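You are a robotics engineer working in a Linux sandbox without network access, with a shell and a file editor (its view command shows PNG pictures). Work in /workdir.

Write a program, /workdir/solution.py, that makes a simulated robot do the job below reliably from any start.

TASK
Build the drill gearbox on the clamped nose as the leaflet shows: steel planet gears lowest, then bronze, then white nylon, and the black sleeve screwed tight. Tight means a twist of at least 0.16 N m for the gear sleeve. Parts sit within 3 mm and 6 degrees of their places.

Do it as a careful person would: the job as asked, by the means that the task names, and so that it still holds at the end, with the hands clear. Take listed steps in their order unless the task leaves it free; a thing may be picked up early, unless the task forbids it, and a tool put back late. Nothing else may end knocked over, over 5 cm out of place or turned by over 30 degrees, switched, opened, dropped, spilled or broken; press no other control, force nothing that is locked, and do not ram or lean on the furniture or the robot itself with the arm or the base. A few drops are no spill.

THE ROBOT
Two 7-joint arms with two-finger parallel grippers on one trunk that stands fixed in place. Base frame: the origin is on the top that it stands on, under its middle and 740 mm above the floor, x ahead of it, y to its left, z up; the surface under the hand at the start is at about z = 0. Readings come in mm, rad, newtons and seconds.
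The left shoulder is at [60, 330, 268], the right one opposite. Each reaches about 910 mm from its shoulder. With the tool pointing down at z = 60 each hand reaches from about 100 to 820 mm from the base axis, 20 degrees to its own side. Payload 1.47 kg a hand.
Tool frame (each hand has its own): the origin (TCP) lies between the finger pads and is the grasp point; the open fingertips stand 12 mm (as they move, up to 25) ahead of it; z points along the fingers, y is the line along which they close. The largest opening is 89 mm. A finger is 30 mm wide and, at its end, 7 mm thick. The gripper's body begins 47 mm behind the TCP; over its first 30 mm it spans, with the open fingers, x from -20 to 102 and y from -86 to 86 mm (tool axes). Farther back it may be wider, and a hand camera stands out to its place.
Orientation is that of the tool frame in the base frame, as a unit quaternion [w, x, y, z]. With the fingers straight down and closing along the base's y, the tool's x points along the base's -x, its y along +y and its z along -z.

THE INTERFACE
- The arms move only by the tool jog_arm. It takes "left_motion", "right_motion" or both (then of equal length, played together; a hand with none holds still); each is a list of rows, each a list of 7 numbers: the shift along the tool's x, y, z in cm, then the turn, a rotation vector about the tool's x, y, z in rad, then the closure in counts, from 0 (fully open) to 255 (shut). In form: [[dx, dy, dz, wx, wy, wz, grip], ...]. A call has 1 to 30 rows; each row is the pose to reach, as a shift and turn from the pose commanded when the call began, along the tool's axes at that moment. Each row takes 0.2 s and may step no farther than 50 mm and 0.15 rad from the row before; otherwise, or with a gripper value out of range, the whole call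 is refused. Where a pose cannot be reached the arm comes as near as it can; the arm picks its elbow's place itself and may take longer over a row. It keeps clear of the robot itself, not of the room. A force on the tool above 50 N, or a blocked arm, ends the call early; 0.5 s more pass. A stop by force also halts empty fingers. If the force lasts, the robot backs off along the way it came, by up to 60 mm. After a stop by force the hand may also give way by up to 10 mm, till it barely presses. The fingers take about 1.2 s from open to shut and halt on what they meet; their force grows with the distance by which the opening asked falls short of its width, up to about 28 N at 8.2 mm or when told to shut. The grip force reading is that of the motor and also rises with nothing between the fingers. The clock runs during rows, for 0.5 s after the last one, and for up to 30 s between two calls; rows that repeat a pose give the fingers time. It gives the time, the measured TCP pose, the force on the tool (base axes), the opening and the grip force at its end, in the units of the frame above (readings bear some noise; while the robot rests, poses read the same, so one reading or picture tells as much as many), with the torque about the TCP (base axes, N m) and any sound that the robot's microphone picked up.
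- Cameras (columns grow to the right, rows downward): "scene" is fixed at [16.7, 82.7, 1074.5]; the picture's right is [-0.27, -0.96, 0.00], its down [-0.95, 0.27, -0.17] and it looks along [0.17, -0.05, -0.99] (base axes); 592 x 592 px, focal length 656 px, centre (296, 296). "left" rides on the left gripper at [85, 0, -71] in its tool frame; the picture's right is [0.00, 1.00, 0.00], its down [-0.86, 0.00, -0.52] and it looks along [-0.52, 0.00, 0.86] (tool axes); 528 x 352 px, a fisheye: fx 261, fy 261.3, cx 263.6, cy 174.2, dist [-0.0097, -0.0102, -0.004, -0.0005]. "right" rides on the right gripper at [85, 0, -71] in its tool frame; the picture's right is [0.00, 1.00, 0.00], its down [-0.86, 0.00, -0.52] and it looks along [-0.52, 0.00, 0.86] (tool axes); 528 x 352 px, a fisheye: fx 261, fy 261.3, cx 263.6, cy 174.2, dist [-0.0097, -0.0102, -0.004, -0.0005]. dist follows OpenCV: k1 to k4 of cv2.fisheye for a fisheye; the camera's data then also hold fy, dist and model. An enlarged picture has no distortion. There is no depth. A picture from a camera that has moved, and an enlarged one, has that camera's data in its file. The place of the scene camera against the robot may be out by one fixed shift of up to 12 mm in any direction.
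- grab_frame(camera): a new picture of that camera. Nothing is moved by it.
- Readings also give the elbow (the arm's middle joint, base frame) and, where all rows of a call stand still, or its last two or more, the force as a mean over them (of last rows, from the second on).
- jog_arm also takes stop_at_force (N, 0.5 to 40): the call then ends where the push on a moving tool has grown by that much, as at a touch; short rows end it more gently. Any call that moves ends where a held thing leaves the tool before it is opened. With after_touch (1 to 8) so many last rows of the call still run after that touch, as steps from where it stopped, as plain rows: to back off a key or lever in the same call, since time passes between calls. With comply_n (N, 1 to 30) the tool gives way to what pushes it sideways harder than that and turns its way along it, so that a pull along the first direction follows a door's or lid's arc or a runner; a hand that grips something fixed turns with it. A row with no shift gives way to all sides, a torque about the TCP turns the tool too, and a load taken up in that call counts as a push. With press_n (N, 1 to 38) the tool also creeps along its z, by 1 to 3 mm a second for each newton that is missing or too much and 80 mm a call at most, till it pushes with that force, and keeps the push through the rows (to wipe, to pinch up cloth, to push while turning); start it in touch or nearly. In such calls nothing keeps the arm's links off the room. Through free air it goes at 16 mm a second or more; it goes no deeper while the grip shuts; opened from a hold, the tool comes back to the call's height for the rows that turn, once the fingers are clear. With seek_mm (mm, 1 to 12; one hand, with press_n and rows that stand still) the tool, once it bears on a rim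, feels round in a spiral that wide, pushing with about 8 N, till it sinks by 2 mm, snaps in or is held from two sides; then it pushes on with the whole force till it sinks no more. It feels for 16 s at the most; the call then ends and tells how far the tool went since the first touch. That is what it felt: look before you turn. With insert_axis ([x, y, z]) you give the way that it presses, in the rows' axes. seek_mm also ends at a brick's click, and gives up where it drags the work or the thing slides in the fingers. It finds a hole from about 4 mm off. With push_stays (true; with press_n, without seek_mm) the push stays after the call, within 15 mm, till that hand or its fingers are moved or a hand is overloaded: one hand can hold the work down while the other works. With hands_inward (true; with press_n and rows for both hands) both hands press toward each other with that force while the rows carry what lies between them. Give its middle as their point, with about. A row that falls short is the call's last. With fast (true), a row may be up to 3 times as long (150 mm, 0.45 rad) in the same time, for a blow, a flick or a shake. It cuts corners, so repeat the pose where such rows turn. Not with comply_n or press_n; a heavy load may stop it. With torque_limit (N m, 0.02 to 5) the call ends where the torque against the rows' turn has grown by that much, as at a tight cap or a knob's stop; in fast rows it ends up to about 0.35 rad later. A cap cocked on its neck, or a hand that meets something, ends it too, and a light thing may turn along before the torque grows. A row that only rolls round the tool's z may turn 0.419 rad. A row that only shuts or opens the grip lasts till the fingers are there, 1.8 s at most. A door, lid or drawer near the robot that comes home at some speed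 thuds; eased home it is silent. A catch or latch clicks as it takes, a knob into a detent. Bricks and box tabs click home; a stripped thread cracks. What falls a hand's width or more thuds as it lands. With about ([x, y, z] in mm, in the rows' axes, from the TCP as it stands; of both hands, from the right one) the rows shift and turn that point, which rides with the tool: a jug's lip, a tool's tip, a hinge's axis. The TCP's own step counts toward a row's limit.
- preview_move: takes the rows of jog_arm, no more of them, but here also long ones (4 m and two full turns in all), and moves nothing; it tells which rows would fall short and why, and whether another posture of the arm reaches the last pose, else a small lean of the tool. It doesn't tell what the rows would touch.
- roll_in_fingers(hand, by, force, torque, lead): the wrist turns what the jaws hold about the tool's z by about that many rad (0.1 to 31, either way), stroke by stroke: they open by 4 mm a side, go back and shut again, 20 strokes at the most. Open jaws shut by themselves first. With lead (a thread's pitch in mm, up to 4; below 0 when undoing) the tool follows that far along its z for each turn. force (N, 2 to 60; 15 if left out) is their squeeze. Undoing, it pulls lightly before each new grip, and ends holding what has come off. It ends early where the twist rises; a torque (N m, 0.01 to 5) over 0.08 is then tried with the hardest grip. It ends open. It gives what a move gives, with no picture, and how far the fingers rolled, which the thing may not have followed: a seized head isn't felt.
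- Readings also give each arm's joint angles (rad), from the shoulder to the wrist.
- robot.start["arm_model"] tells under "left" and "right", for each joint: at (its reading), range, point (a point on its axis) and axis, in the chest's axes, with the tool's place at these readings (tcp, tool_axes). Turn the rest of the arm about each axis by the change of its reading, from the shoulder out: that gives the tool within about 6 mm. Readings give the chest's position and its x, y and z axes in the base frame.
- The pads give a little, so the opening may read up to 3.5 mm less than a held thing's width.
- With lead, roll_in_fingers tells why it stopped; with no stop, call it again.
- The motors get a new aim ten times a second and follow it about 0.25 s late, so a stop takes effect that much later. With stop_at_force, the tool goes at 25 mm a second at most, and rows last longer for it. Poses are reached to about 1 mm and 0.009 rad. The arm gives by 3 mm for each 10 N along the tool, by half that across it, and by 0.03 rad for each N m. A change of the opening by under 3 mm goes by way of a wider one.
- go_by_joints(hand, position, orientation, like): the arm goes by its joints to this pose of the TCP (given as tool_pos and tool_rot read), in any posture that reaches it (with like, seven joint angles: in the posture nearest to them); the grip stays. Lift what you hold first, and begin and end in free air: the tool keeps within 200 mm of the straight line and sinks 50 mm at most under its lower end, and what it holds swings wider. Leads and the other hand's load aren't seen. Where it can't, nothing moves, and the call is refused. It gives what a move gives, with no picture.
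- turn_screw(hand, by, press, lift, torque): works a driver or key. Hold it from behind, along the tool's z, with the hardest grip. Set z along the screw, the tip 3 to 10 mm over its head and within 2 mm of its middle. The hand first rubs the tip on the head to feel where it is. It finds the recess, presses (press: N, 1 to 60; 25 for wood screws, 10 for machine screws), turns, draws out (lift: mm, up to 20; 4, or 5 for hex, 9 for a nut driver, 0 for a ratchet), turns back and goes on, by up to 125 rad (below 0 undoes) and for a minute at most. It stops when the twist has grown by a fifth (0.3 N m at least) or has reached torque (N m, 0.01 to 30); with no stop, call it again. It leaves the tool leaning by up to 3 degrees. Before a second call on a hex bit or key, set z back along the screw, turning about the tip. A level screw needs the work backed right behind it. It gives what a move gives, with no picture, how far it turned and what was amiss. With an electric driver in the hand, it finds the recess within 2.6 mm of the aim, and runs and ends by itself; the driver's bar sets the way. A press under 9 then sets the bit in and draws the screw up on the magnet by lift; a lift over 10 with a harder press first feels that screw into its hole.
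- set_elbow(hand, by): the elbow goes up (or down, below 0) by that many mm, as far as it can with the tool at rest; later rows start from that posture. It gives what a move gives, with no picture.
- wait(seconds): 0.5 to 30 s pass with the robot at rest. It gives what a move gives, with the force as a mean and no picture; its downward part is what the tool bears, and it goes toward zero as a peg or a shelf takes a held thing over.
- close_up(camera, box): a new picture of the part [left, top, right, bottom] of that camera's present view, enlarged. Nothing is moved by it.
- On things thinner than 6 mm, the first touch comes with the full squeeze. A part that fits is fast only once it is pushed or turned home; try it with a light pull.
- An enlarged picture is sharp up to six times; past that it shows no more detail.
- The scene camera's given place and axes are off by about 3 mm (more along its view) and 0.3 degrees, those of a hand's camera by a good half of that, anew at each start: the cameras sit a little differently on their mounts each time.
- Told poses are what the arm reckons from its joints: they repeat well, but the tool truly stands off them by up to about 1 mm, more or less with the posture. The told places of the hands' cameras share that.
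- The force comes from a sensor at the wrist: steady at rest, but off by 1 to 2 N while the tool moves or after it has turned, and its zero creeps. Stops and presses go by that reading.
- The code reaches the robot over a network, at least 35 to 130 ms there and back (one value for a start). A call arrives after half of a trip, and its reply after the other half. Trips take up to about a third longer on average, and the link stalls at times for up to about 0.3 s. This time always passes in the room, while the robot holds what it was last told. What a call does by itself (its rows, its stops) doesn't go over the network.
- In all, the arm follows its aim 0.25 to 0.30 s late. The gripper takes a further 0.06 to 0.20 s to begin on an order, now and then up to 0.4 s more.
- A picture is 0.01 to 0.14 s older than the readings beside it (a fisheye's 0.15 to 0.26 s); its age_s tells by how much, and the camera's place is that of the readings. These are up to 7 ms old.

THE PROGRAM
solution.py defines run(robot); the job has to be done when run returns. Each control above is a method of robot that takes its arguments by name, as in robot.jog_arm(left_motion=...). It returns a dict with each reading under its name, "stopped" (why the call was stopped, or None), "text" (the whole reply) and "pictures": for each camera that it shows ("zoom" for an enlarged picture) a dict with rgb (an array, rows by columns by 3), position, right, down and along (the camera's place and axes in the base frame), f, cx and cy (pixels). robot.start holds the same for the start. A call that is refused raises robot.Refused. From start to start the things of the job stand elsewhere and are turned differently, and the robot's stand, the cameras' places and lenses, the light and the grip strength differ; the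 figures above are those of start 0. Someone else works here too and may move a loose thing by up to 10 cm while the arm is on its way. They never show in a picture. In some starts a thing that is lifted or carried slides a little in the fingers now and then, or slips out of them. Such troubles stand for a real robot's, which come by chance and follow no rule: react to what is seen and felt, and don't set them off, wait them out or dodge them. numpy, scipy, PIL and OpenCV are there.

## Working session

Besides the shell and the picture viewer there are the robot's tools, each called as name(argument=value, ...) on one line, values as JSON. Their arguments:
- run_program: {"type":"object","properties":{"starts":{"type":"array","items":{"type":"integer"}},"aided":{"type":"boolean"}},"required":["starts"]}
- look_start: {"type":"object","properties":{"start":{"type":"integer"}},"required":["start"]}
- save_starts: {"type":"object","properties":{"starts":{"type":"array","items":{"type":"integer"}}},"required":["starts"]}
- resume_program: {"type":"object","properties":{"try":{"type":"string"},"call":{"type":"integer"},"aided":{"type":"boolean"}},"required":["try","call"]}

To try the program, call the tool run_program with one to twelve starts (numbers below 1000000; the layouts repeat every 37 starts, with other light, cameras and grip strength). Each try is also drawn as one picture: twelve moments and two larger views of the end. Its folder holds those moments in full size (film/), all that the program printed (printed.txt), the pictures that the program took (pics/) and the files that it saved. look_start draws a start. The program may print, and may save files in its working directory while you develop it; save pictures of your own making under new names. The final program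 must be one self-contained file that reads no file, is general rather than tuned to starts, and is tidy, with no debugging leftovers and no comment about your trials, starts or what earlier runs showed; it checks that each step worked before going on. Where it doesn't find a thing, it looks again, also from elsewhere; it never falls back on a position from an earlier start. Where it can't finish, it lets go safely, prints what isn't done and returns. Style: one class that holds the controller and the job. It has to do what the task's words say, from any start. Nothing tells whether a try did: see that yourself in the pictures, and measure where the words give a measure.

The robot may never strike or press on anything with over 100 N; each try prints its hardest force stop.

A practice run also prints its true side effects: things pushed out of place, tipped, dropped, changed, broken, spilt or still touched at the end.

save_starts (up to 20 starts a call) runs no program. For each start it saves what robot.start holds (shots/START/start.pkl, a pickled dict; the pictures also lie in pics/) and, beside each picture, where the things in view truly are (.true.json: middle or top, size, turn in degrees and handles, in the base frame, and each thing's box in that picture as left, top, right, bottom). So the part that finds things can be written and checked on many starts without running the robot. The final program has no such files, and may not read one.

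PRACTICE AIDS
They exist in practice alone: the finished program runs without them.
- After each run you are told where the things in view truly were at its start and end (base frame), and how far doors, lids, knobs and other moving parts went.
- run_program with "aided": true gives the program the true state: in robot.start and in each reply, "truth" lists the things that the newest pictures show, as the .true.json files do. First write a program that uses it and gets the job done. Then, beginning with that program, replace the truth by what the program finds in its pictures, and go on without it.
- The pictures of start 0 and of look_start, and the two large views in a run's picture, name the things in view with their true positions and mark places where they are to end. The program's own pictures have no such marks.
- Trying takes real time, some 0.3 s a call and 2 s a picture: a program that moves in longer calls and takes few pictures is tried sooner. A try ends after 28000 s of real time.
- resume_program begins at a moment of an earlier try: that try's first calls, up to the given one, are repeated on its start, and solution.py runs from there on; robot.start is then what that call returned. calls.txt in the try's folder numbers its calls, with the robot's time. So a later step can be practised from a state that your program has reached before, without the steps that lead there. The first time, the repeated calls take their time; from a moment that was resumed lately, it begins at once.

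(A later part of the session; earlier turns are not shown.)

```bash
cd /workdir && cat src/5_constants.py src/6_controller.py
```

```text
SHORT = "out of reach"
TOUCH = "lies on the row's line"
SCATTER = np.diag([0.5] * 3 + [0.004] * 3) ** 2
LET_GO = 6
LIFT = 10
MOST_LEAN = 1.1
STEEP = 0.6
SEEN = 0.4
MISSES = [(0, 0), (0, 0), (0, 0.9), (0, -0.9), (0.7, 0), (-0.7, 0), (0, 1.8), (0, -1.8)]
SEAT_LEVELS = {"spindle": 22.6, "ring": 62, "washer": 41.2, "motor": 33, "sleeve": 54, "gear": 0, "carrier": 0}
HOVER = {"spindle": 12, "gear": 13, "carrier": 25, "ring": 12, "washer": 25, "motor": 25, "sleeve": 12}


RESTS = {"gear": [(0, 1), (np.pi / 2, 15)], "carrier": [(0, 1), (0.56, 16), (0.3, 8), (np.pi, 1), (-2.47, 24)],
         "spindle": [(0, 1), (1.26, 36), (np.pi, 1), (-2.47, 36)], "motor": [(0, 1), (1.67, 36), (1.35, 36), (1, 36), (np.pi, 1)],
         "ring": [(0, 1), (np.pi / 2, 36)], "sleeve": [(0, 1), (np.pi, 1), (np.pi / 2, 36)]}
COUNTS = {"motor": 1, "sleeve": 1, "ring": 1, "washer": 1, "spindle": 1, "carrier": 2, "gear": 9}
STEPS = [("spindle", None), *[("gear", "steel")] * 3, ("carrier", None), *[("gear", "bronze")] * 3, ("carrier", None),
         *[("gear", "nylon")] * 3, ("ring", None), ("washer", None), ("motor", None), ("sleeve", None)]
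ABOVE_ALL = 280
ABOVE_PARTS = 80
TIPS_UPRIGHT = {"gear": (0, 0.3, 0.55), "carrier": (0, 0.56, 1, 1.3)}
TIGHT = 0.3
TRIES = 20
THREAD = 5


def lies_flat(thing):
    """Whether a thing is the washer, with no room under its rim. Only the pads' corners get hold of it then,
    pressed onto the mat, and a hard squeeze makes it pop out."""
    return bool(thing.kind == "washer" and thing.pose[2, 3] < 20 and abs(thing.pose[2, 2]) > 0.99)


def make_target(place, tilts=(0,), cost=0, skip=(), hover=30, releases=(0, 2, 4, 7), haste=0.1, on_pin=False, **facts):
    """A place to set a part down at one of some tilts, coming from hover above it. The part is let go at one
    of the heights releases, at a cost of haste for each mm. The things to skip aren't in the hand's way."""
    return SimpleNamespace(place=place, tilts=tilts, cost=cost, skip=skip, hover=hover, releases=releases, haste=haste,
                           on_pin=on_pin, **facts)


# ---------------------------------------------------------------- the controller and the job

class GearboxBuilder:
    def __init__(self, robot):
        self.robot = robot
        self.readings = robot.start
        self.arms = {hand: arm_model(robot.start, hand) for hand in HANDS}
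        self.feet = [frame(arm.points[0] * [1, 1, 0]) for arm in self.arms.values()]
        self.order = {hand: closure(robot.start[f"{hand}_gripper_width"]) for hand in HANDS}
        self.mount = {hand: np.zeros(3) for hand in HANDS}
        self.offset = {hand: np.zeros(3) for hand in HANDS}
        self.load = {hand: None for hand in HANDS}
        self.parked = {hand: self.links(hand) for hand in HANDS}
        self.commanded, self.doubt = {}, {}
        for hand in HANDS:
            self.start_anew(hand)
        self.working = set(HANDS)
        self.things = []
        self.floor = ABOVE_ALL
        self.sides = [-np.inf, np.inf]
        self.nose = self.clamp = self.block = self.mat = None
        self.bearing = 0
        self.swings = SWINGS
        self.traces = []
        self.steps = list(STEPS)

    # ------------------------------------------------------------ readings

    def call(self, control, **arguments):
        try:
            reply = getattr(self.robot, control)(**arguments)
        except self.robot.Refused as refusal:
            raise Setback(f"a call was refused ({refusal})") from refusal
        if "left_tool_pos" in reply:
            self.readings = reply
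        return reply

    def tool(self, hand):
        w, x, y, z = self.readings[f"{hand}_tool_rot"]
        return frame(self.readings[f"{hand}_tool_pos"] - self.offset[hand], Rotation.from_quat([x, y, z, w]).as_rotvec())

    def joints(self, hand):
        return solve(self.arms[hand], self.tool(hand), self.readings[f"{hand}_joint angles"])[0][0]

    def links(self, hand):
        return limbs(self.arms[hand], np.array([self.readings[f"{hand}_joint angles"]]))[0]

    def opening(self, hand):
        return self.readings[f"{hand}_gripper_width"]

    # ------------------------------------------------------------ clearance

    def room(self, points, skip=(), hand=None):
        """How far points are from the bench's things and from the robot's fixed parts. Those of a hand
        also have to keep off the other arm, and farther off the robot."""
        flat = points.reshape(-1, 3)
        gap = np.minimum(FAR_SIDE - flat[:, 0], 60)
        bodies = [(thing.shape, thing.pose, 0) for thing in self.things if not among(thing, skip)]
        bodies += [(ARM_HULL, foot, -2.5) if hand else (ARM_FOOT, foot, 0) for foot in self.feet]
        bodies += [(TRUNK, frame(), 4 if hand else -2)]
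        for shape, pose, margin in bodies:
            near = length(flat - apply(pose, shape.middle)) < shape.size + margin + 25
            if near.any():
                gap[near] = np.minimum(gap[near], distance(shape, pose, flat[near]) - margin)
        high = flat[:, 2] > 70
        if hand and high.any():
            gap[high] = np.minimum(gap[high], self.room_aloft(hand, flat[high]))
        return gap.reshape(points.shape[:-1])

    def room_aloft(self, hand, points):
        """How far points are from the other arm, parked, and from the camera pole."""
        to_arm = cdist(points, self.parked[other_than(hand)]) - LIMB_RADII
        return np.minimum(to_arm.min(1), cdist(points, POLE).min(1) - 22) - BODY_MARGIN

    def arm_room(self, hand, joints):
        """For rows of joint angles: how far the arm's links keep off the other arm, the pole and the bench's things."""
        balls = limbs(self.arms[hand], joints)
        gap = self.room_aloft(hand, balls.reshape(-1, 3)).reshape(balls.shape[:2]) - 42
        low = balls[..., 2] < 340
        for thing in self.things:
            near = low & (length(balls - apply(thing.pose, thing.shape.middle)) < thing.shape.size + 90)
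            if near.any():
                gap[near] = np.minimum(gap[near], distance(thing.shape, thing.pose, balls[near]) - 58)
        return gap.min(1)

    def clearance(self, hand, poses, points, skip=()):
        """For each tool pose: how near these points of the tool frame come to anything but the bench.

        What stands to the sides of the job's things isn't known, so the hand stays high there.
        """
        poses = np.reshape(poses, (-1, 4, 4))
        points = points @ poses[:, :3, :3].transpose(0, 2, 1) + poses[:, None, :3, 3]
        within = np.minimum(points[..., 1] - self.sides[0], self.sides[1] - points[..., 1])
        return np.minimum(self.room(points, skip, hand), np.maximum(within, points[..., 2] - ABOVE_ALL)).min(1)

    # ------------------------------------------------------------ motion

    def rows(self, hand, poses):
        steps = inverse(self.commanded[hand]) @ np.array(poses)
        return np.column_stack([steps[:, :3, 3] / 10, turn_of(steps), np.full(len(steps), self.order[hand])]).tolist()

    def start_anew(self, hand):
        """Takes the measured pose for the commanded one, as the robot does after a stop."""
        self.commanded[hand], self.doubt[hand] = self.tool(hand), SCATTER

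    def track(self, hand, pose, settled):
        """Notes a new commanded pose. Rows are relative, so a small error of the last one is carried
        along and grows with the way; a Kalman filter takes it out again where the tool is at rest."""
        lever = np.eye(6)
        lever[:3, 3:] = np.cross((pose - self.commanded[hand])[:3, 3], np.eye(3))
        doubt = lever @ self.doubt[hand] @ lever.T + SCATTER / 50
        gain = doubt @ np.linalg.inv(doubt + SCATTER) * settled
        error = gain @ [*(self.tool(hand) - pose)[:3, 3], *turn_of(self.tool(hand) @ inverse(pose))]
        self.commanded[hand], self.doubt[hand] = moved(pose, error[:3], error[3:]), doubt - gain @ doubt

    def follow(self, hand, poses, rest=0, **guards):
        """Takes the tool through poses, and holds the last for some rows. Tells why it stopped, if it did."""
        poses = list(poses) + list(poses[-1:]) * rest
        while poses:
            batch, poses = poses[:30], poses[30:]
            reply = self.call("jog_arm", **{f"{hand}_motion": self.rows(hand, batch)}, **guards)
            short, touched = SHORT in reply["text"], TOUCH in reply["text"]
            if touched:
                line = unit((batch[-1] - self.commanded[hand])[:3, 3])
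                self.track(hand, moved(batch[-1], line * ((self.tool(hand) - batch[-1])[:3, 3] @ line)), False)
            elif reply["stopped"] or short:
                self.start_anew(hand)
            else:
                self.track(hand, batch[-1], rest > 1 and not poses)
            if reply["stopped"] or short and not alike(self.tool(hand), batch[-1], 8, 0.04):
                return reply["stopped"] or SHORT
        return None

    def move(self, hand, goal, step=30, rest=2, **guards):
        return self.follow(hand, between(self.commanded[hand], goal, step), rest, **guards)

    def grip(self, hand, width):
        self.order[hand] = closure(width)
        if self.call("jog_arm", **{f"{hand}_motion": [[0, 0, 0, 0, 0, 0, self.order[hand]]]})["stopped"]:
            self.start_anew(hand)

    def way_to(self, hand, goal, width=0, jams=()):
        """Tool poses that lead through free air to a goal and round the places of jams, or None.
        But for its ends, the way stays above the floor."""
        arm, load = self.arms[hand], self.load[hand]
        points = gripper(round(max(width, self.opening(hand)))).coarse
        if load:
            points = np.vstack([points, apply(load.in_hand, load.shape.skin)])
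        ends, postures = np.array([self.tool(hand), goal]), np.array([self.joints(hand), solve(arm, goal)[0][0]])
        gaps, lows = self.clearance(hand, ends, points) - 1, lowest(ends, points) - 2
        arm_gap = min(self.arm_room(hand, postures).min() - 3, 0)

        def free(joints, margin, climb):
            poses = forward(arm, joints)[0]
            apart = poses[:, None, :3, 3] - ends[:, :3, 3]
            gap = np.minimum((gaps + 0.07 * length(apart)).min(1), margin)
            low = np.minimum((lows + climb * np.maximum(length(apart[..., :2]) - 30, 0)).min(1), self.floor)
            clear = (self.clearance(hand, poses, points) > gap) & (lowest(poses, points) > low) & (self.arm_room(hand, joints) > arm_gap)
            for jam in jams:
                clear &= length(poses[:, :3, 3] - jam) > min(70, 0.8 * length(ends[:, :3, 3] - jam).min())
            return clear

        corners = postures if free(glide(postures, 0.4), WAY_MARGIN, 1).all() else None
        for margin, climb in ((WAY_MARGIN, 1), (5, 1), (5, 0.2), (1.5, 0.2)):
            if corners is None:
                nodes = np.vstack([postures, stations(arm, ends, postures)])
                corners = shortest_way(nodes, partial(free, margin=margin, climb=climb))
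        if corners is None:
            return None
        poses = forward(arm, glide(corners, 0.15))[0]
        pace = np.clip(self.clearance(hand, poses[1:], points) / WAY_MARGIN, 0.3, 1)
        steps = np.maximum(length(np.diff(poses[:, :3, 3], axis=0)) / 36, length(turn_of(poses[1:] @ inverse(poses[:-1]))) / 0.115)
        rows = np.unique(np.floor(np.append(0, np.cumsum(steps / pace))), return_index=True)[1][1:]
        return [*poses[rows], goal]

    def jam_on(self, hand, way):
        """Where on a way the arm would fall short, or None."""
        way = way[::-(len(way) // 30 + 1)][::-1]
        rows = np.array(self.rows(hand, way))
        for before, turn in zip(rows[:, 3:6], rows[1:, 3:6]):
            turn -= 2 * np.pi * unit(turn) * (length(turn - before) > np.pi)
        text = self.call("preview_move", **{f"{hand}_motion": rows.tolist()})["text"]
        for row, shift, turn in re.findall(r"row (\d+): [^;]*; short by ([\d.]+) mm and ([\d.]+) rad", text):
            if float(shift) > 2.5 or float(turn) > 0.03:
                return way[int(row) - 1][:3, 3]
        return None

    def raise_elbow(self, hand):
        """Takes an elbow that has drifted out and down back up to where the plans have it."""
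        arm = self.arms[hand]
        sag = forward(arm, solve(arm, self.tool(hand))[0])[1][0, 3, 2] - self.readings[f"{hand}_elbow"][2]
        if sag > 20:
            self.call("set_elbow", hand=hand, by=min(sag, 200))

    def take(self, hand, way):
        """Follows a way; piece by piece where the hand leans so far that the arm could sink with its elbow."""
        piece = 6 if tilt_of(np.array(way)).min() < np.pi - STEEP else len(way)
        for first in range(0, len(way), piece):
            if piece < len(way) or tilt_of(way[-1]) < np.pi - STEEP:
                self.raise_elbow(hand)
            stopped = self.follow(hand, way[first:first + piece], 3 * (first + piece >= len(way)))
            if stopped:
                return stopped
        return None if alike(self.commanded[hand], way[-1], 1.5, 0.015) else self.move(hand, way[-1])

    def go(self, hand, goal, width=None):
        """Goes through free air to a pose, setting the opening on the way. Where the arm is held up, it backs off."""
        jams = []
        for _ in range(5):
            way = self.way_to(hand, goal, width or 0, jams)
            if way is None:
                break
            if width is not None:
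                self.order[hand] = closure(width)
            jam = self.jam_on(hand, way)
            if jam is None:
                stopped = self.take(hand, way)
                if not stopped and alike(self.tool(hand), goal, 3, 0.03):
                    return
                jam = self.tool(hand)[:3, 3]
                self.move(hand, way[max(length(np.array(way)[:, :3, 3] - jam).argmin() - 2, 0)])
            elif length(jam - goal[:3, 3]) < 5:
                break
            jams.append(jam)
        raise Setback("there is no free way for the hand")

    def untwist(self, hand):
        """Takes an arm that stands with its upper arm or its forearm turned round into the posture of the plans."""
        if np.abs(self.readings[f"{hand}_joint angles"])[[2, 4]].max() > 1.7:
            self.move(hand, moved(self.commanded[hand], Z * 60))
            self.call("go_by_joints", hand=hand, position=self.readings[f"{hand}_tool_pos"], orientation=self.readings[f"{hand}_tool_rot"],
                      like=solve(self.arms[hand], self.tool(hand))[0][0].tolist())
            self.start_anew(hand)

    def park(self, hand):
        if hand in self.working:
            self.go(hand, parking(self.arms[hand], self.swings[0]))
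            self.untwist(hand)
            self.parked[hand] = self.links(hand)
            self.working.discard(hand)

    def park_anew(self, swings):
        """Parks both arms at the first of some swings; it decides where their shoulders stand out."""
        self.swings = swings
        for hand in sorted(HANDS, key=lambda hand: hand not in self.working):
            self.working.add(hand)
            self.park(hand)

    def travel(self, hand, goal, width=None):
        """Parks the other arm, then goes to a pose."""
        self.park(other_than(hand))
        self.working.add(hand)
        self.go(hand, goal, width)

    def effort(self, hand, joints):
        """What it costs to reach rows of joint angles: the way there, and being near a joint's end."""
        way = np.abs(joints - self.readings[f"{hand}_joint angles"])[:, [0, 6]] @ [0.1, 0.06]
        cramped = np.maximum(np.abs(joints[:, [0, 3, 6]] - [0, 1.92, 0]) - [1.9, 1.02, 2.3], 0).sum(1)
        return way + cramped + 0.1 * (hand not in self.working)

    # ------------------------------------------------------------ pictures

    def picture(self, hand, point, radius):
        """An enlarged picture of the ball with this radius round a point."""
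        lens = self.robot.start["pictures"][hand]
        right, down, along = apply(inverse(self.tool(hand) @ CAMERA), point)
        off_axis = np.arctan2(np.hypot(right, down), along)
        middle = [lens["cx"], lens["cy"]] + lens["f"] * off_axis * unit(np.array([right, down]))
        half = np.clip(lens["f"] * np.arctan2(radius, length([right, down, along])), 44, 170)
        middle = np.clip(middle, half, np.array(lens["rgb"].shape[1::-1]) - half)
        reply = self.call("close_up", camera=hand, box=[*(middle - half).tolist(), *(middle + half).tolist()])
        tool = self.tool(hand)
        view = make_view(reply["pictures"]["zoom"], tool, tool[:3, :3] @ self.mount[hand] - self.offset[hand], self.opening(hand))
        view.links = np.vstack([self.links(hand)[:-12], self.links(other_than(hand))])
        return view

    def picture_of(self, hand, points):
        """An enlarged picture that takes in some points."""
        eye = apply(self.tool(hand), CAMERA[:3, 3])
        rays = 130 * unit(points - eye)
        middle = (rays.min(0) + rays.max(0)) / 2
        return self.picture(hand, eye + middle, length(rays - middle).max() + 2)

    def shows(self, view, points, things=(), margin=7):
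        """Which points a view shows, with neither the robot nor these things before them."""
        seen = in_picture(view, project(view, points), 8)
        bodies = [(view.hand, view.tool, 3), (TRUNK, frame(), 7), *((thing.shape, thing.pose, margin) for thing in things)]
        for shape, pose, grown in bodies + [(ARM_FOOT, foot, 5) for foot in self.feet]:
            seen[seen] = ~hidden(shape, pose, points[seen], view.eye, -grown)
        for balls, radius in ((view.links, 65), (POLE, 26)):
            rays = unit(points[seen] - view.eye)
            along = np.maximum(rays @ (balls - view.eye).T, 0)
            seen[seen] = (length(balls - view.eye) ** 2 - along ** 2).min(1) > radius ** 2
        return seen

    def blockers(self, point, skip=()):
        """The shapes and poses of the things that may hide what is at a point."""
        return [(thing.shape, thing.pose) for thing in self.things if not among(thing, skip)
                and length(apply(thing.pose, thing.shape.middle) - point) < thing.shape.size + 90]

    def look(self, point, radius, away, slant, hands=HANDS, bearing=None):
        """Takes a picture of a point from so far away, slanting by about so much from the vertical."""
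        turn, slants = (grid.ravel() for grid in np.meshgrid(compass(24), np.arange(0, 1.1, 0.15)))
        tools = frame(point) @ spin(Z, turn) @ spin(Y, slants) @ frame(Z * away) @ spin(Y, -0.27) @ spin(X, np.pi) @ frame(-CAMERA[:3, 3])
        choices, tries = [], 3
        for hand in hands:
            joints, reached = solve(self.arms[hand], tools)
            across = -point[1] * np.sign(self.arms[hand].points[0, 1])
            costs = 2 * np.abs(slants - slant) + self.effort(hand, joints) + max(across - 60, 0) / 150
            if bearing is not None:
                costs += np.abs(wrap(turn - bearing))
            choices += [(costs[k], hand, k, joints[k]) for k in np.flatnonzero(reached)]
        for _, hand, k, joints in sorted(choices, key=lambda choice: choice[0]):
            sight = point + unit(apply(tools[k], CAMERA[:3, 3]) - point) * np.arange(45, away, 10)[:, None]
            if (self.clearance(hand, tools[k], gripper(89).coarse)[0] > 20 and self.arm_room(hand, joints[None])[0] > 0
                    and lowest(tools[k], gripper(89).corners) > self.floor and self.room(sight).min() > 0):
                try:
                    self.travel(hand, tools[k], 89)
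                    return self.picture(hand, point, radius)
                except Setback:
                    tries -= 1
                    if not tries:
                        break
        return None

    def calibrate(self, hand):
        """Finds how the camera sits on its mount from looks all round the nose. Returns how far off this arm has the nose."""
        rows, seen = [], []
        outward = np.angle((self.nose.pose[:3, 3] - self.arms[hand].points[0]) @ [1, 1j, 0])
        for bearing in (-1.9, 0, 1.9):
            view = self.look(apply(self.nose.pose, Z * 55), 36, 165, 0.45, [hand], outward + bearing)
            if view:
                pose, support = locate(view, self.nose.shape, [self.nose.pose], spread(9, 1), [4, 4, 4, 0.003, 0.003, 0.01])
                if support > 0.5:
                    rows.append(np.hstack([np.eye(3)[:, :2], -view.tool[:3, :3]]))
                    seen.append(pose[:3, 3] - self.nose.pose[:3, 3])
        if not rows:
            raise Setback("the nose isn't where it was seen")
        rows, seen = np.vstack(rows), np.concatenate(seen)
        found = np.linalg.solve(rows.T @ rows + np.diag([0, 0, 0.02, 0.02, 0.02]), rows.T @ seen)
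        self.mount[hand] += found[2:]
        return np.array([*found[:2], 0])
```

```bash
cd /workdir && cat src/8_survey.py
```

```text
    # ------------------------------------------------------------ surveying the bench

    def sweep(self, wanted, closely, bearing=None):
        """Pictures of the wanted cells of the bench: wide ones from above, or close and slanting ones."""
        radius, slant, least = (95, 0.5, 6) if closely else (190, 0, 40)
        wanted, views = wanted.copy(), []
        for spot in cover(wanted, 0.76 * radius, least):
            if (wanted & (length(BENCH - spot) < 0.76 * radius)).sum() >= least:
                view = self.look(spot + Z * 6, radius, 400 + 60 * slant, slant, bearing=bearing)
                if view:
                    views.append(view)
                    near = wanted & (length(BENCH - spot) < 0.8 * radius)
                    wanted[near] = ~self.shows(view, BENCH[near] + Z * 6, self.things)
        return views

    def open_bench(self):
        """The cells of the bench on which a part may lie."""
        cells = (np.abs(BENCH[..., 0] - 220) < 290) & (np.abs(BENCH[..., 1]) < 576)
        cells[cells] = self.room(BENCH[cells] + Z * 5, self.things) > 4
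        return cells

    def chart(self, views):
        """Maps of the bench from views: where it was seen, its colour against the mat's, and where it has sharp edges."""
        cells = BENCH + Z * 6
        offset, colour = np.full(cells.shape[:2], np.inf), np.zeros(cells.shape, np.float32)
        busy = np.zeros(cells.shape[:2], bool)
        for view in views:
            seen = self.shows(view, cells, [thing for thing in self.things if thing.kind != "block"])
            pixels = project(view, cells[seen])
            scale = scale_at(view, cells[seen].mean(0))
            rgb = pick_pixels(cv2.GaussianBlur(view.rgb, (0, 0), 1.5 * scale), pixels)
            mat = rgb[rgb.argmax(1) == 1, 1]
            busy[seen] |= busy_at(view, cells[seen])
            nearer = length(cells[seen] - view.eye) < offset[seen]
            colour[seen] = np.where(nearer[:, None], rgb / (np.median(mat) if len(mat) else 110), colour[seen])
            offset[seen] = np.minimum(offset[seen], length(cells[seen] - view.eye))
        return offset < np.inf, colour, busy

    def add(self, kind, pose):
        thing = SimpleNamespace(kind=kind, shape=SHAPES[kind], pose=pose, base=None, failures=[], shades=[], moves=0)
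        self.things.append(thing)
        if kind in COUNTS:
            self.sides = [min(self.sides[0], pose[1, 3] - 190), max(self.sides[1], pose[1, 3] + 190)]
        return thing

    def find_furniture(self, views):
        """Finds the mat, the leaflets and the tray by their colours. Returns the pose of the wooden block's middle."""
        seen, colour, _ = self.chart(views)
        red, green, blue = np.moveaxis(colour, -1, 0)
        self.mat = pad(hull_of_largest(pad(seen & (green > 1.04 * red) & (green > 1.04 * blue), -1)), -3)

        def votes(mask):
            return np.float32(seen * (2 * mask - 1))

        card = ndimage.binary_closing(colour.min(-1) > 1.35, iterations=4)
        for score, pose in rectangles(votes(card), (0, 32), (-212, 212), (24, 0, 24), 0.6):
            if score > 0.35 and pose[0, 3] > 250:
                self.add("leaflet", pose @ spin(Y, 0.61))
        for score, pose in rectangles(votes(red > 1.5 * green), (-88, 88), (-52, 52), (12, 12, 12), np.pi / 2)[:1]:
            if score > 0.42:
                self.add("tray", pose)
                self.mat &= (BENCH[..., 1] - pose[1, 3]) * (BENCH[self.mat, 1].mean() - pose[1, 3]) > 0
        return rectangles(votes(wooden(colour) & self.mat), (-109, 109), (-69, 69), (12, 12, 12), np.pi / 2)[0][1]

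    def unexplained(self, views):
        """The cells of the mat where views show something that isn't known."""
        return ndimage.binary_opening(self.chart(views)[2], np.ones((3, 3))) & self.mat & self.open_bench()

    def patches(self, view):
        """The patches of a view that show something unknown, each as points in line with its pixels."""
        middle = along_rays(view, view.eye + np.append((np.array(view.rgb.shape[:2]) / 2 - view.centre) / view.f, 1) @ view.axes, 20)
        grid = middle + spread(1.7 * len(view.rgb) / 2 / scale_at(view, middle), 2)
        grid = grid.reshape(round(len(grid) ** 0.5), -1, 3)
        busy = busy_at(view, grid)
        busy[busy] = self.shows(view, grid[busy], self.things, 2.5)
        busy = ndimage.binary_fill_holes(pad(pad(ndimage.binary_opening(busy, np.ones((2, 2))), 11), -10))
        busy = ndimage.binary_opening(busy, np.ones((4, 4)))
        labels, count = ndimage.label(busy)
        return [grid[labels == k + 1] for k in range(count)]

    def rest(self, view, shape, pose):
        """A pose moved along the line of sight till the shape rests on the bench or on something low.
        A plate that lies aslant on its hidden pins rests on two of them."""
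        if shape.folds == 3 and -0.95 < pose[2, 2] < -0.5:
            pose = max(pose @ spin(Z, compass(24) / 3), key=lambda rolled: lowest(rolled, shape.skin))
        points, middle = apply(pose, shape.skin), apply(pose, shape.middle)
        bottom = points[:, 2].min()
        levels = np.linspace(26.4, 0, 54)
        shifts = along_rays(view, middle, middle[2] - bottom + levels) - middle
        feet = points[points[:, 2] < bottom + 1.5].mean(0) * [1, 1, 0] + Z * bottom + shifts
        borne = levels == 0
        for other, place in self.blockers(middle):
            if other.low and other is not shape:
                borne |= distance(other, place, feet) < 0.25
        return moved(pose, shifts[borne.argmax()])

    def sightings(self, view, kinds, ways):
        """Things of these kinds, lying in these ways, that a view may show: for each the share of its edges seen, kind, pose and view."""
        found = []
        for patch, kind in product(self.patches(view), kinds):
            shape, blockers = SHAPES[kind], self.blockers(patch.mean(0))
            if len(patch) < shape.size ** 2 / 8:
                continue
            for poses in ways(kind)[:None if kind in self.missing() else 2]:
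                look = looks(shape, poses[0])[1]
                places = along_rays(view, patch, apply(poses[0], shape.middle)[2]) * [1, 1, 0]
                middle = places.mean(0)
                scores = np.array([scan(view, look, frame(middle) @ pose, places - middle, 1) for pose in poses])
                for _ in range(4 if kind == "gear" else 2):
                    which, where = np.unravel_index(scores.argmax(), scores.shape)
                    if scores[which, where] < 0.42:
                        break
                    scores[:, length(places - places[where]) < shape.size] = 0
                    guess = self.rest(view, shape, frame(places[where]) @ poses[which])
                    pose, support = locate(view, shape, [guess], spread(1.5, 0.7), [3, 3, 3, 0.06, 0.06, 0.3], blockers)
                    found.append(SimpleNamespace(support=support, kind=kind, pose=pose, view=view))
        return found

    def missing(self):
        """The kinds of which too few are known. Of the gears, only those count that match a step still to be done."""
        known = [thing.kind for thing in self.things if thing.kind != "gear" or thing.base is not None]
        known += [gear.kind for metal in {metal for _, metal in self.steps if metal} for gear in self.loose("gear", metal)]
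        return [kind for kind, count in COUNTS.items() if known.count(kind) < count]

    def recognise(self, views, kinds, least, ways=resting):
        """Adds the parts that views show with more than a least share of their edges, the surest first.
        Returns the other sightings that may be true, not being in line with a known part."""
        found, doubtful = [sighting for view in views if kinds for sighting in self.sightings(view, kinds, ways)], []
        for sighting in sorted(found, key=lambda sighting: -sighting.support - SHAPES[sighting.kind].size / 150):
            sighting.pose = self.rest(sighting.view, SHAPES[sighting.kind], sighting.pose)
            if sighting.support > 0.5 and self.is_new(sighting):
                if sighting.support > least + 0.08 * (sighting.kind not in self.missing()):
                    self.add(sighting.kind, sighting.pose)
                    LOG('FOUND', sighting.kind, P6(sighting.pose), '%.2f' % sighting.support, least, sighting.view.n)
                    continue
                behind = along_rays(sighting.view, apply(sighting.pose, SHAPES[sighting.kind].skin), 1)
                if self.shows(sighting.view, behind, self.loose(), 1.5).mean() > 0.4:
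                    doubtful.append(sighting)
        return doubtful

    def is_new(self, sighting):
        """Whether a sighting is in plain view, in a place where no known thing is, and isn't just wood."""
        shape, pose = SHAPES[sighting.kind], sighting.pose
        points = apply(pose, shape.skin)
        twin = any(length(apply(pose, shape.middle) - apply(place, other.middle)) < 11 for other, place in self.blockers(pose[:3, 3], [self.block]))
        seen = self.shows(sighting.view, points, self.things, 0)
        if twin or (self.room(points) < -2).mean() > 0.08 or seen.mean() < 0.45:
            return False
        within = 0.85 * points[seen] + 0.15 * apply(pose, shape.middle)
        return sighting.kind == "gear" or wooden(pick_pixels(sighting.view.rgb, project(sighting.view, within))).mean() < 0.6

    def confirm(self, sightings, ways=resting):
        """Looks from near by at doubtful sightings of missing parts, and adds what is surely there or seen again."""
        visited = []
        for sighting in sightings:
            middle = apply(sighting.pose, SHAPES[sighting.kind].middle)
            if len(visited) < 5 and sighting.kind in self.missing() and all(length(middle - at) > 20 for at in visited) and self.is_new(sighting):
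                visited.append(middle)
                LOG('CONFIRM', sighting.kind, P6(sighting.pose), '%.2f' % sighting.support, sighting.view.n)
                view = self.look(middle, SHAPES[sighting.kind].size + 30, 230, 0.5)
                for again in self.recognise([view] if view else [], self.missing(), 0.77, ways):
                    agreed = again.kind == sighting.kind and length(apply(again.pose, SHAPES[again.kind].middle) - middle) < 10
                    if agreed and again.support > 0.65 and self.is_new(again):
                        self.add(again.kind, again.pose)
                        LOG('FOUND', again.kind, P6(again.pose), '%.2f' % again.support, 0.65, again.view.n)

    def strike_off(self, views):
        """Forgets the loose things in whose place a view shows a bare surface."""
        for view, thing in product(views, self.loose()):
            points = apply(thing.pose, thing.shape.skin)
            seen = self.shows(view, points, [other for other in self.things if other is not thing], 2)
            if seen.mean() > 0.6 and busy_at(view, points[seen]).mean() < 0.1:
                LOG('GONE', thing.kind, P6(thing.pose), view.n)
                self.forget(thing)

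    def note_shade(self, view, gear, pose):
        """Notes how yellow and how light a gear's flank is against the mat. Faces may glare; steel flanks mirror the mat."""
        pixels = view.rgb[::4, ::4].reshape(-1, 3)
        mat = pixels[pixels[:, 1] > 1.04 * pixels[:, [0, 2]].max(1)]
        outward = np.tile(on_circle(1, compass(90)), (3, 1))
        points = apply(pose, 7.2 * outward + np.outer(np.repeat([2.5, 4, 5.5], 90), Z))
        facing = outward @ pose[:3, :3].T @ unit(view.eye - pose[:3, 3])
        seen = (facing > 0.7 * facing.max()) & self.shows(view, points, [thing for thing in self.things if thing is not gear], 0.5)
        if seen.sum() > 20 and facing.max() > 0.25 and len(mat) > len(pixels) / 10:
            red, green, blue = np.median(pick_pixels(view.rgb, project(view, points[seen])), 0) / np.median(mat, 0) + 0.01
            gear.shades.append([0.35 - blue / red, np.log(red) + 3 * np.log(red / green) + 0.1, facing.max() ** 2])

    def loose(self, kind=None, metal=None):
        """The loose parts, or those of a kind; of gears, those that match a metal when all are dealt out to the steps left."""
        things = [thing for thing in self.things if thing.kind in ([kind] if kind else COUNTS) and thing.base is None]
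        if metal is None or not things:
            return things
        metals = [wanted for _, wanted in self.steps if wanted]
        shades = [np.array([[0, 0, 1e-3], *gear.shades]) for gear in things]
        yellow, light = np.transpose([np.average(shade[:, :2], 0, shade[:, 2]) for shade in shades])
        costs = {"steel": np.clip(light, -1.5, 1), "nylon": -np.clip(light, -1.5, 1), "bronze": -12 * yellow}
        gears, places = linear_sum_assignment(np.transpose([costs[wanted] for wanted in metals]))
        return [things[gear] for gear, place in zip(gears, places) if metals[place] == metal and costs[metal][gear] < 0.1]

    def find_nose(self, views):
        """Finds the nose, and the clamp round it. Tells whether it did."""
        found = [sighting for view in views for sighting in self.sightings(view, ["nose"], upright) if sighting.support > 0.6]
        if not found:
            return False
        best = max(found, key=lambda sighting: sighting.support)
        self.nose = self.add("nose", frame(self.rest(best.view, SHAPES["nose"], best.pose)[:3, 3] * [1, 1, 0]))
        turned = self.nose.pose @ spin(Z, compass(72) / 2)
        self.clamp = self.add("clamp", best_match(best.view, SHAPES["clamp"], turned, spread(2, 1), 1)[0])
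        self.clamp.pose[:3, 3] = self.nose.pose[:3, 3]
        return True

    def find_block(self, views, middle):
        """Finds the wooden block about the pose of its middle, which may be half a turn out."""
        shape, shifts = SHAPES["block"], spread(45, 3)
        poses = middle @ spin(Z, np.add.outer([0, np.pi], np.arange(-0.1, 0.11, 0.025)).ravel()) @ frame(Y * 40)
        views = [view for view in views if in_picture(view, project(view, apply(poses[0], shape.skin))).mean() > 0.3]
        scores = np.array([sum(scan(view, shape, pose, shifts, 2) for view in views) for pose in poses])
        which, where = np.unravel_index(scores.argmax(), scores.shape)
        pose, support = refine(views, shape, moved(poses[which], shifts[where]), [4, 4, 0.1, 0.001, 0.001, 0.05], (5, 3, 2.5))
        LOG('FOUND block', P6(pose), '%.2f' % support)
        self.block = self.add("block", pose)

    def examine(self, views):
        """Adds the missing parts that close views show, and notes the gears' shades."""
        self.recognise(views, self.missing(), 0.85, upright)
        self.confirm(self.recognise(views, self.missing(), 0.77))
        for view, gear in product(views, self.loose("gear")):
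            if in_picture(view, project(view, gear.pose[:3, 3]), 30):
                pose, support = locate(view, gear.shape, [gear.pose], spread(4, 1), [3, 3, 1, 0.02, 0.02, 0.3], self.blockers(gear.pose[:3, 3], [gear]))
                if support > 0.55:
                    self.note_shade(view, gear, pose)

    def survey(self):
        """Finds the furniture, the nose and the parts, and brings both arms' cameras to agree. Tells that it did."""
        self.things, self.floor, self.sides = [], ABOVE_ALL, [-np.inf, np.inf]
        self.bearing += 2.4
        for hand in sorted(HANDS, key=lambda hand: self.way_to(hand, parking(self.arms[hand], SWINGS[0])) is None):
            self.park(hand)
        views = self.sweep(self.open_bench(), False)
        block = self.find_furniture(views)
        if not self.find_nose(views):
            views += self.sweep(self.open_bench(), False, self.bearing)
            if not self.find_nose(views):
                raise Setback("the nose isn't to be seen")
        self.floor, self.sides = ABOVE_PARTS, [self.nose.pose[1, 3] - 330, self.nose.pose[1, 3] + 330]
        shifts = {hand: self.calibrate(hand) for hand in sorted(HANDS, key=lambda hand: hand not in self.working)}
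        common = np.mean(list(shifts.values()), 0)
        self.nose.pose, self.clamp.pose = moved(self.nose.pose, common), moved(self.clamp.pose, common)
        for hand in HANDS:
            self.offset[hand] = shifts[hand] - common
            self.commanded[hand] = moved(self.commanded[hand], -self.offset[hand])
        closer = self.sweep(self.unexplained(views), True)
        self.find_block(views + closer, block)
        self.examine(closer)
        if self.missing():
            self.look_again(views + self.sweep(self.open_bench() & self.mat & ~self.chart(views)[0], False))
        return True

    def look_again(self, views):
        """Looks closely, from a new side, at what wide views leave unexplained. What is missing then may lean on something."""
        self.bearing += 2.4
        self.strike_off(views)
        closer = self.sweep(self.unexplained(views), True, self.bearing)
        self.examine(closer)
        self.confirm(self.recognise(closer, self.missing(), 0.85, propped), propped)

    def search(self, kind):
        """Looks for missing parts of a kind: about the places where things last were, then all over the mat."""
        near = np.any([length(BENCH - place * [1, 1, 0]) < 135 for place in self.traces[-3:]] or [~self.mat], 0)
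        for cells in (near, self.mat):
            if kind in self.missing():
                self.look_again(self.sweep(cells & self.mat & self.open_bench(), False))
```

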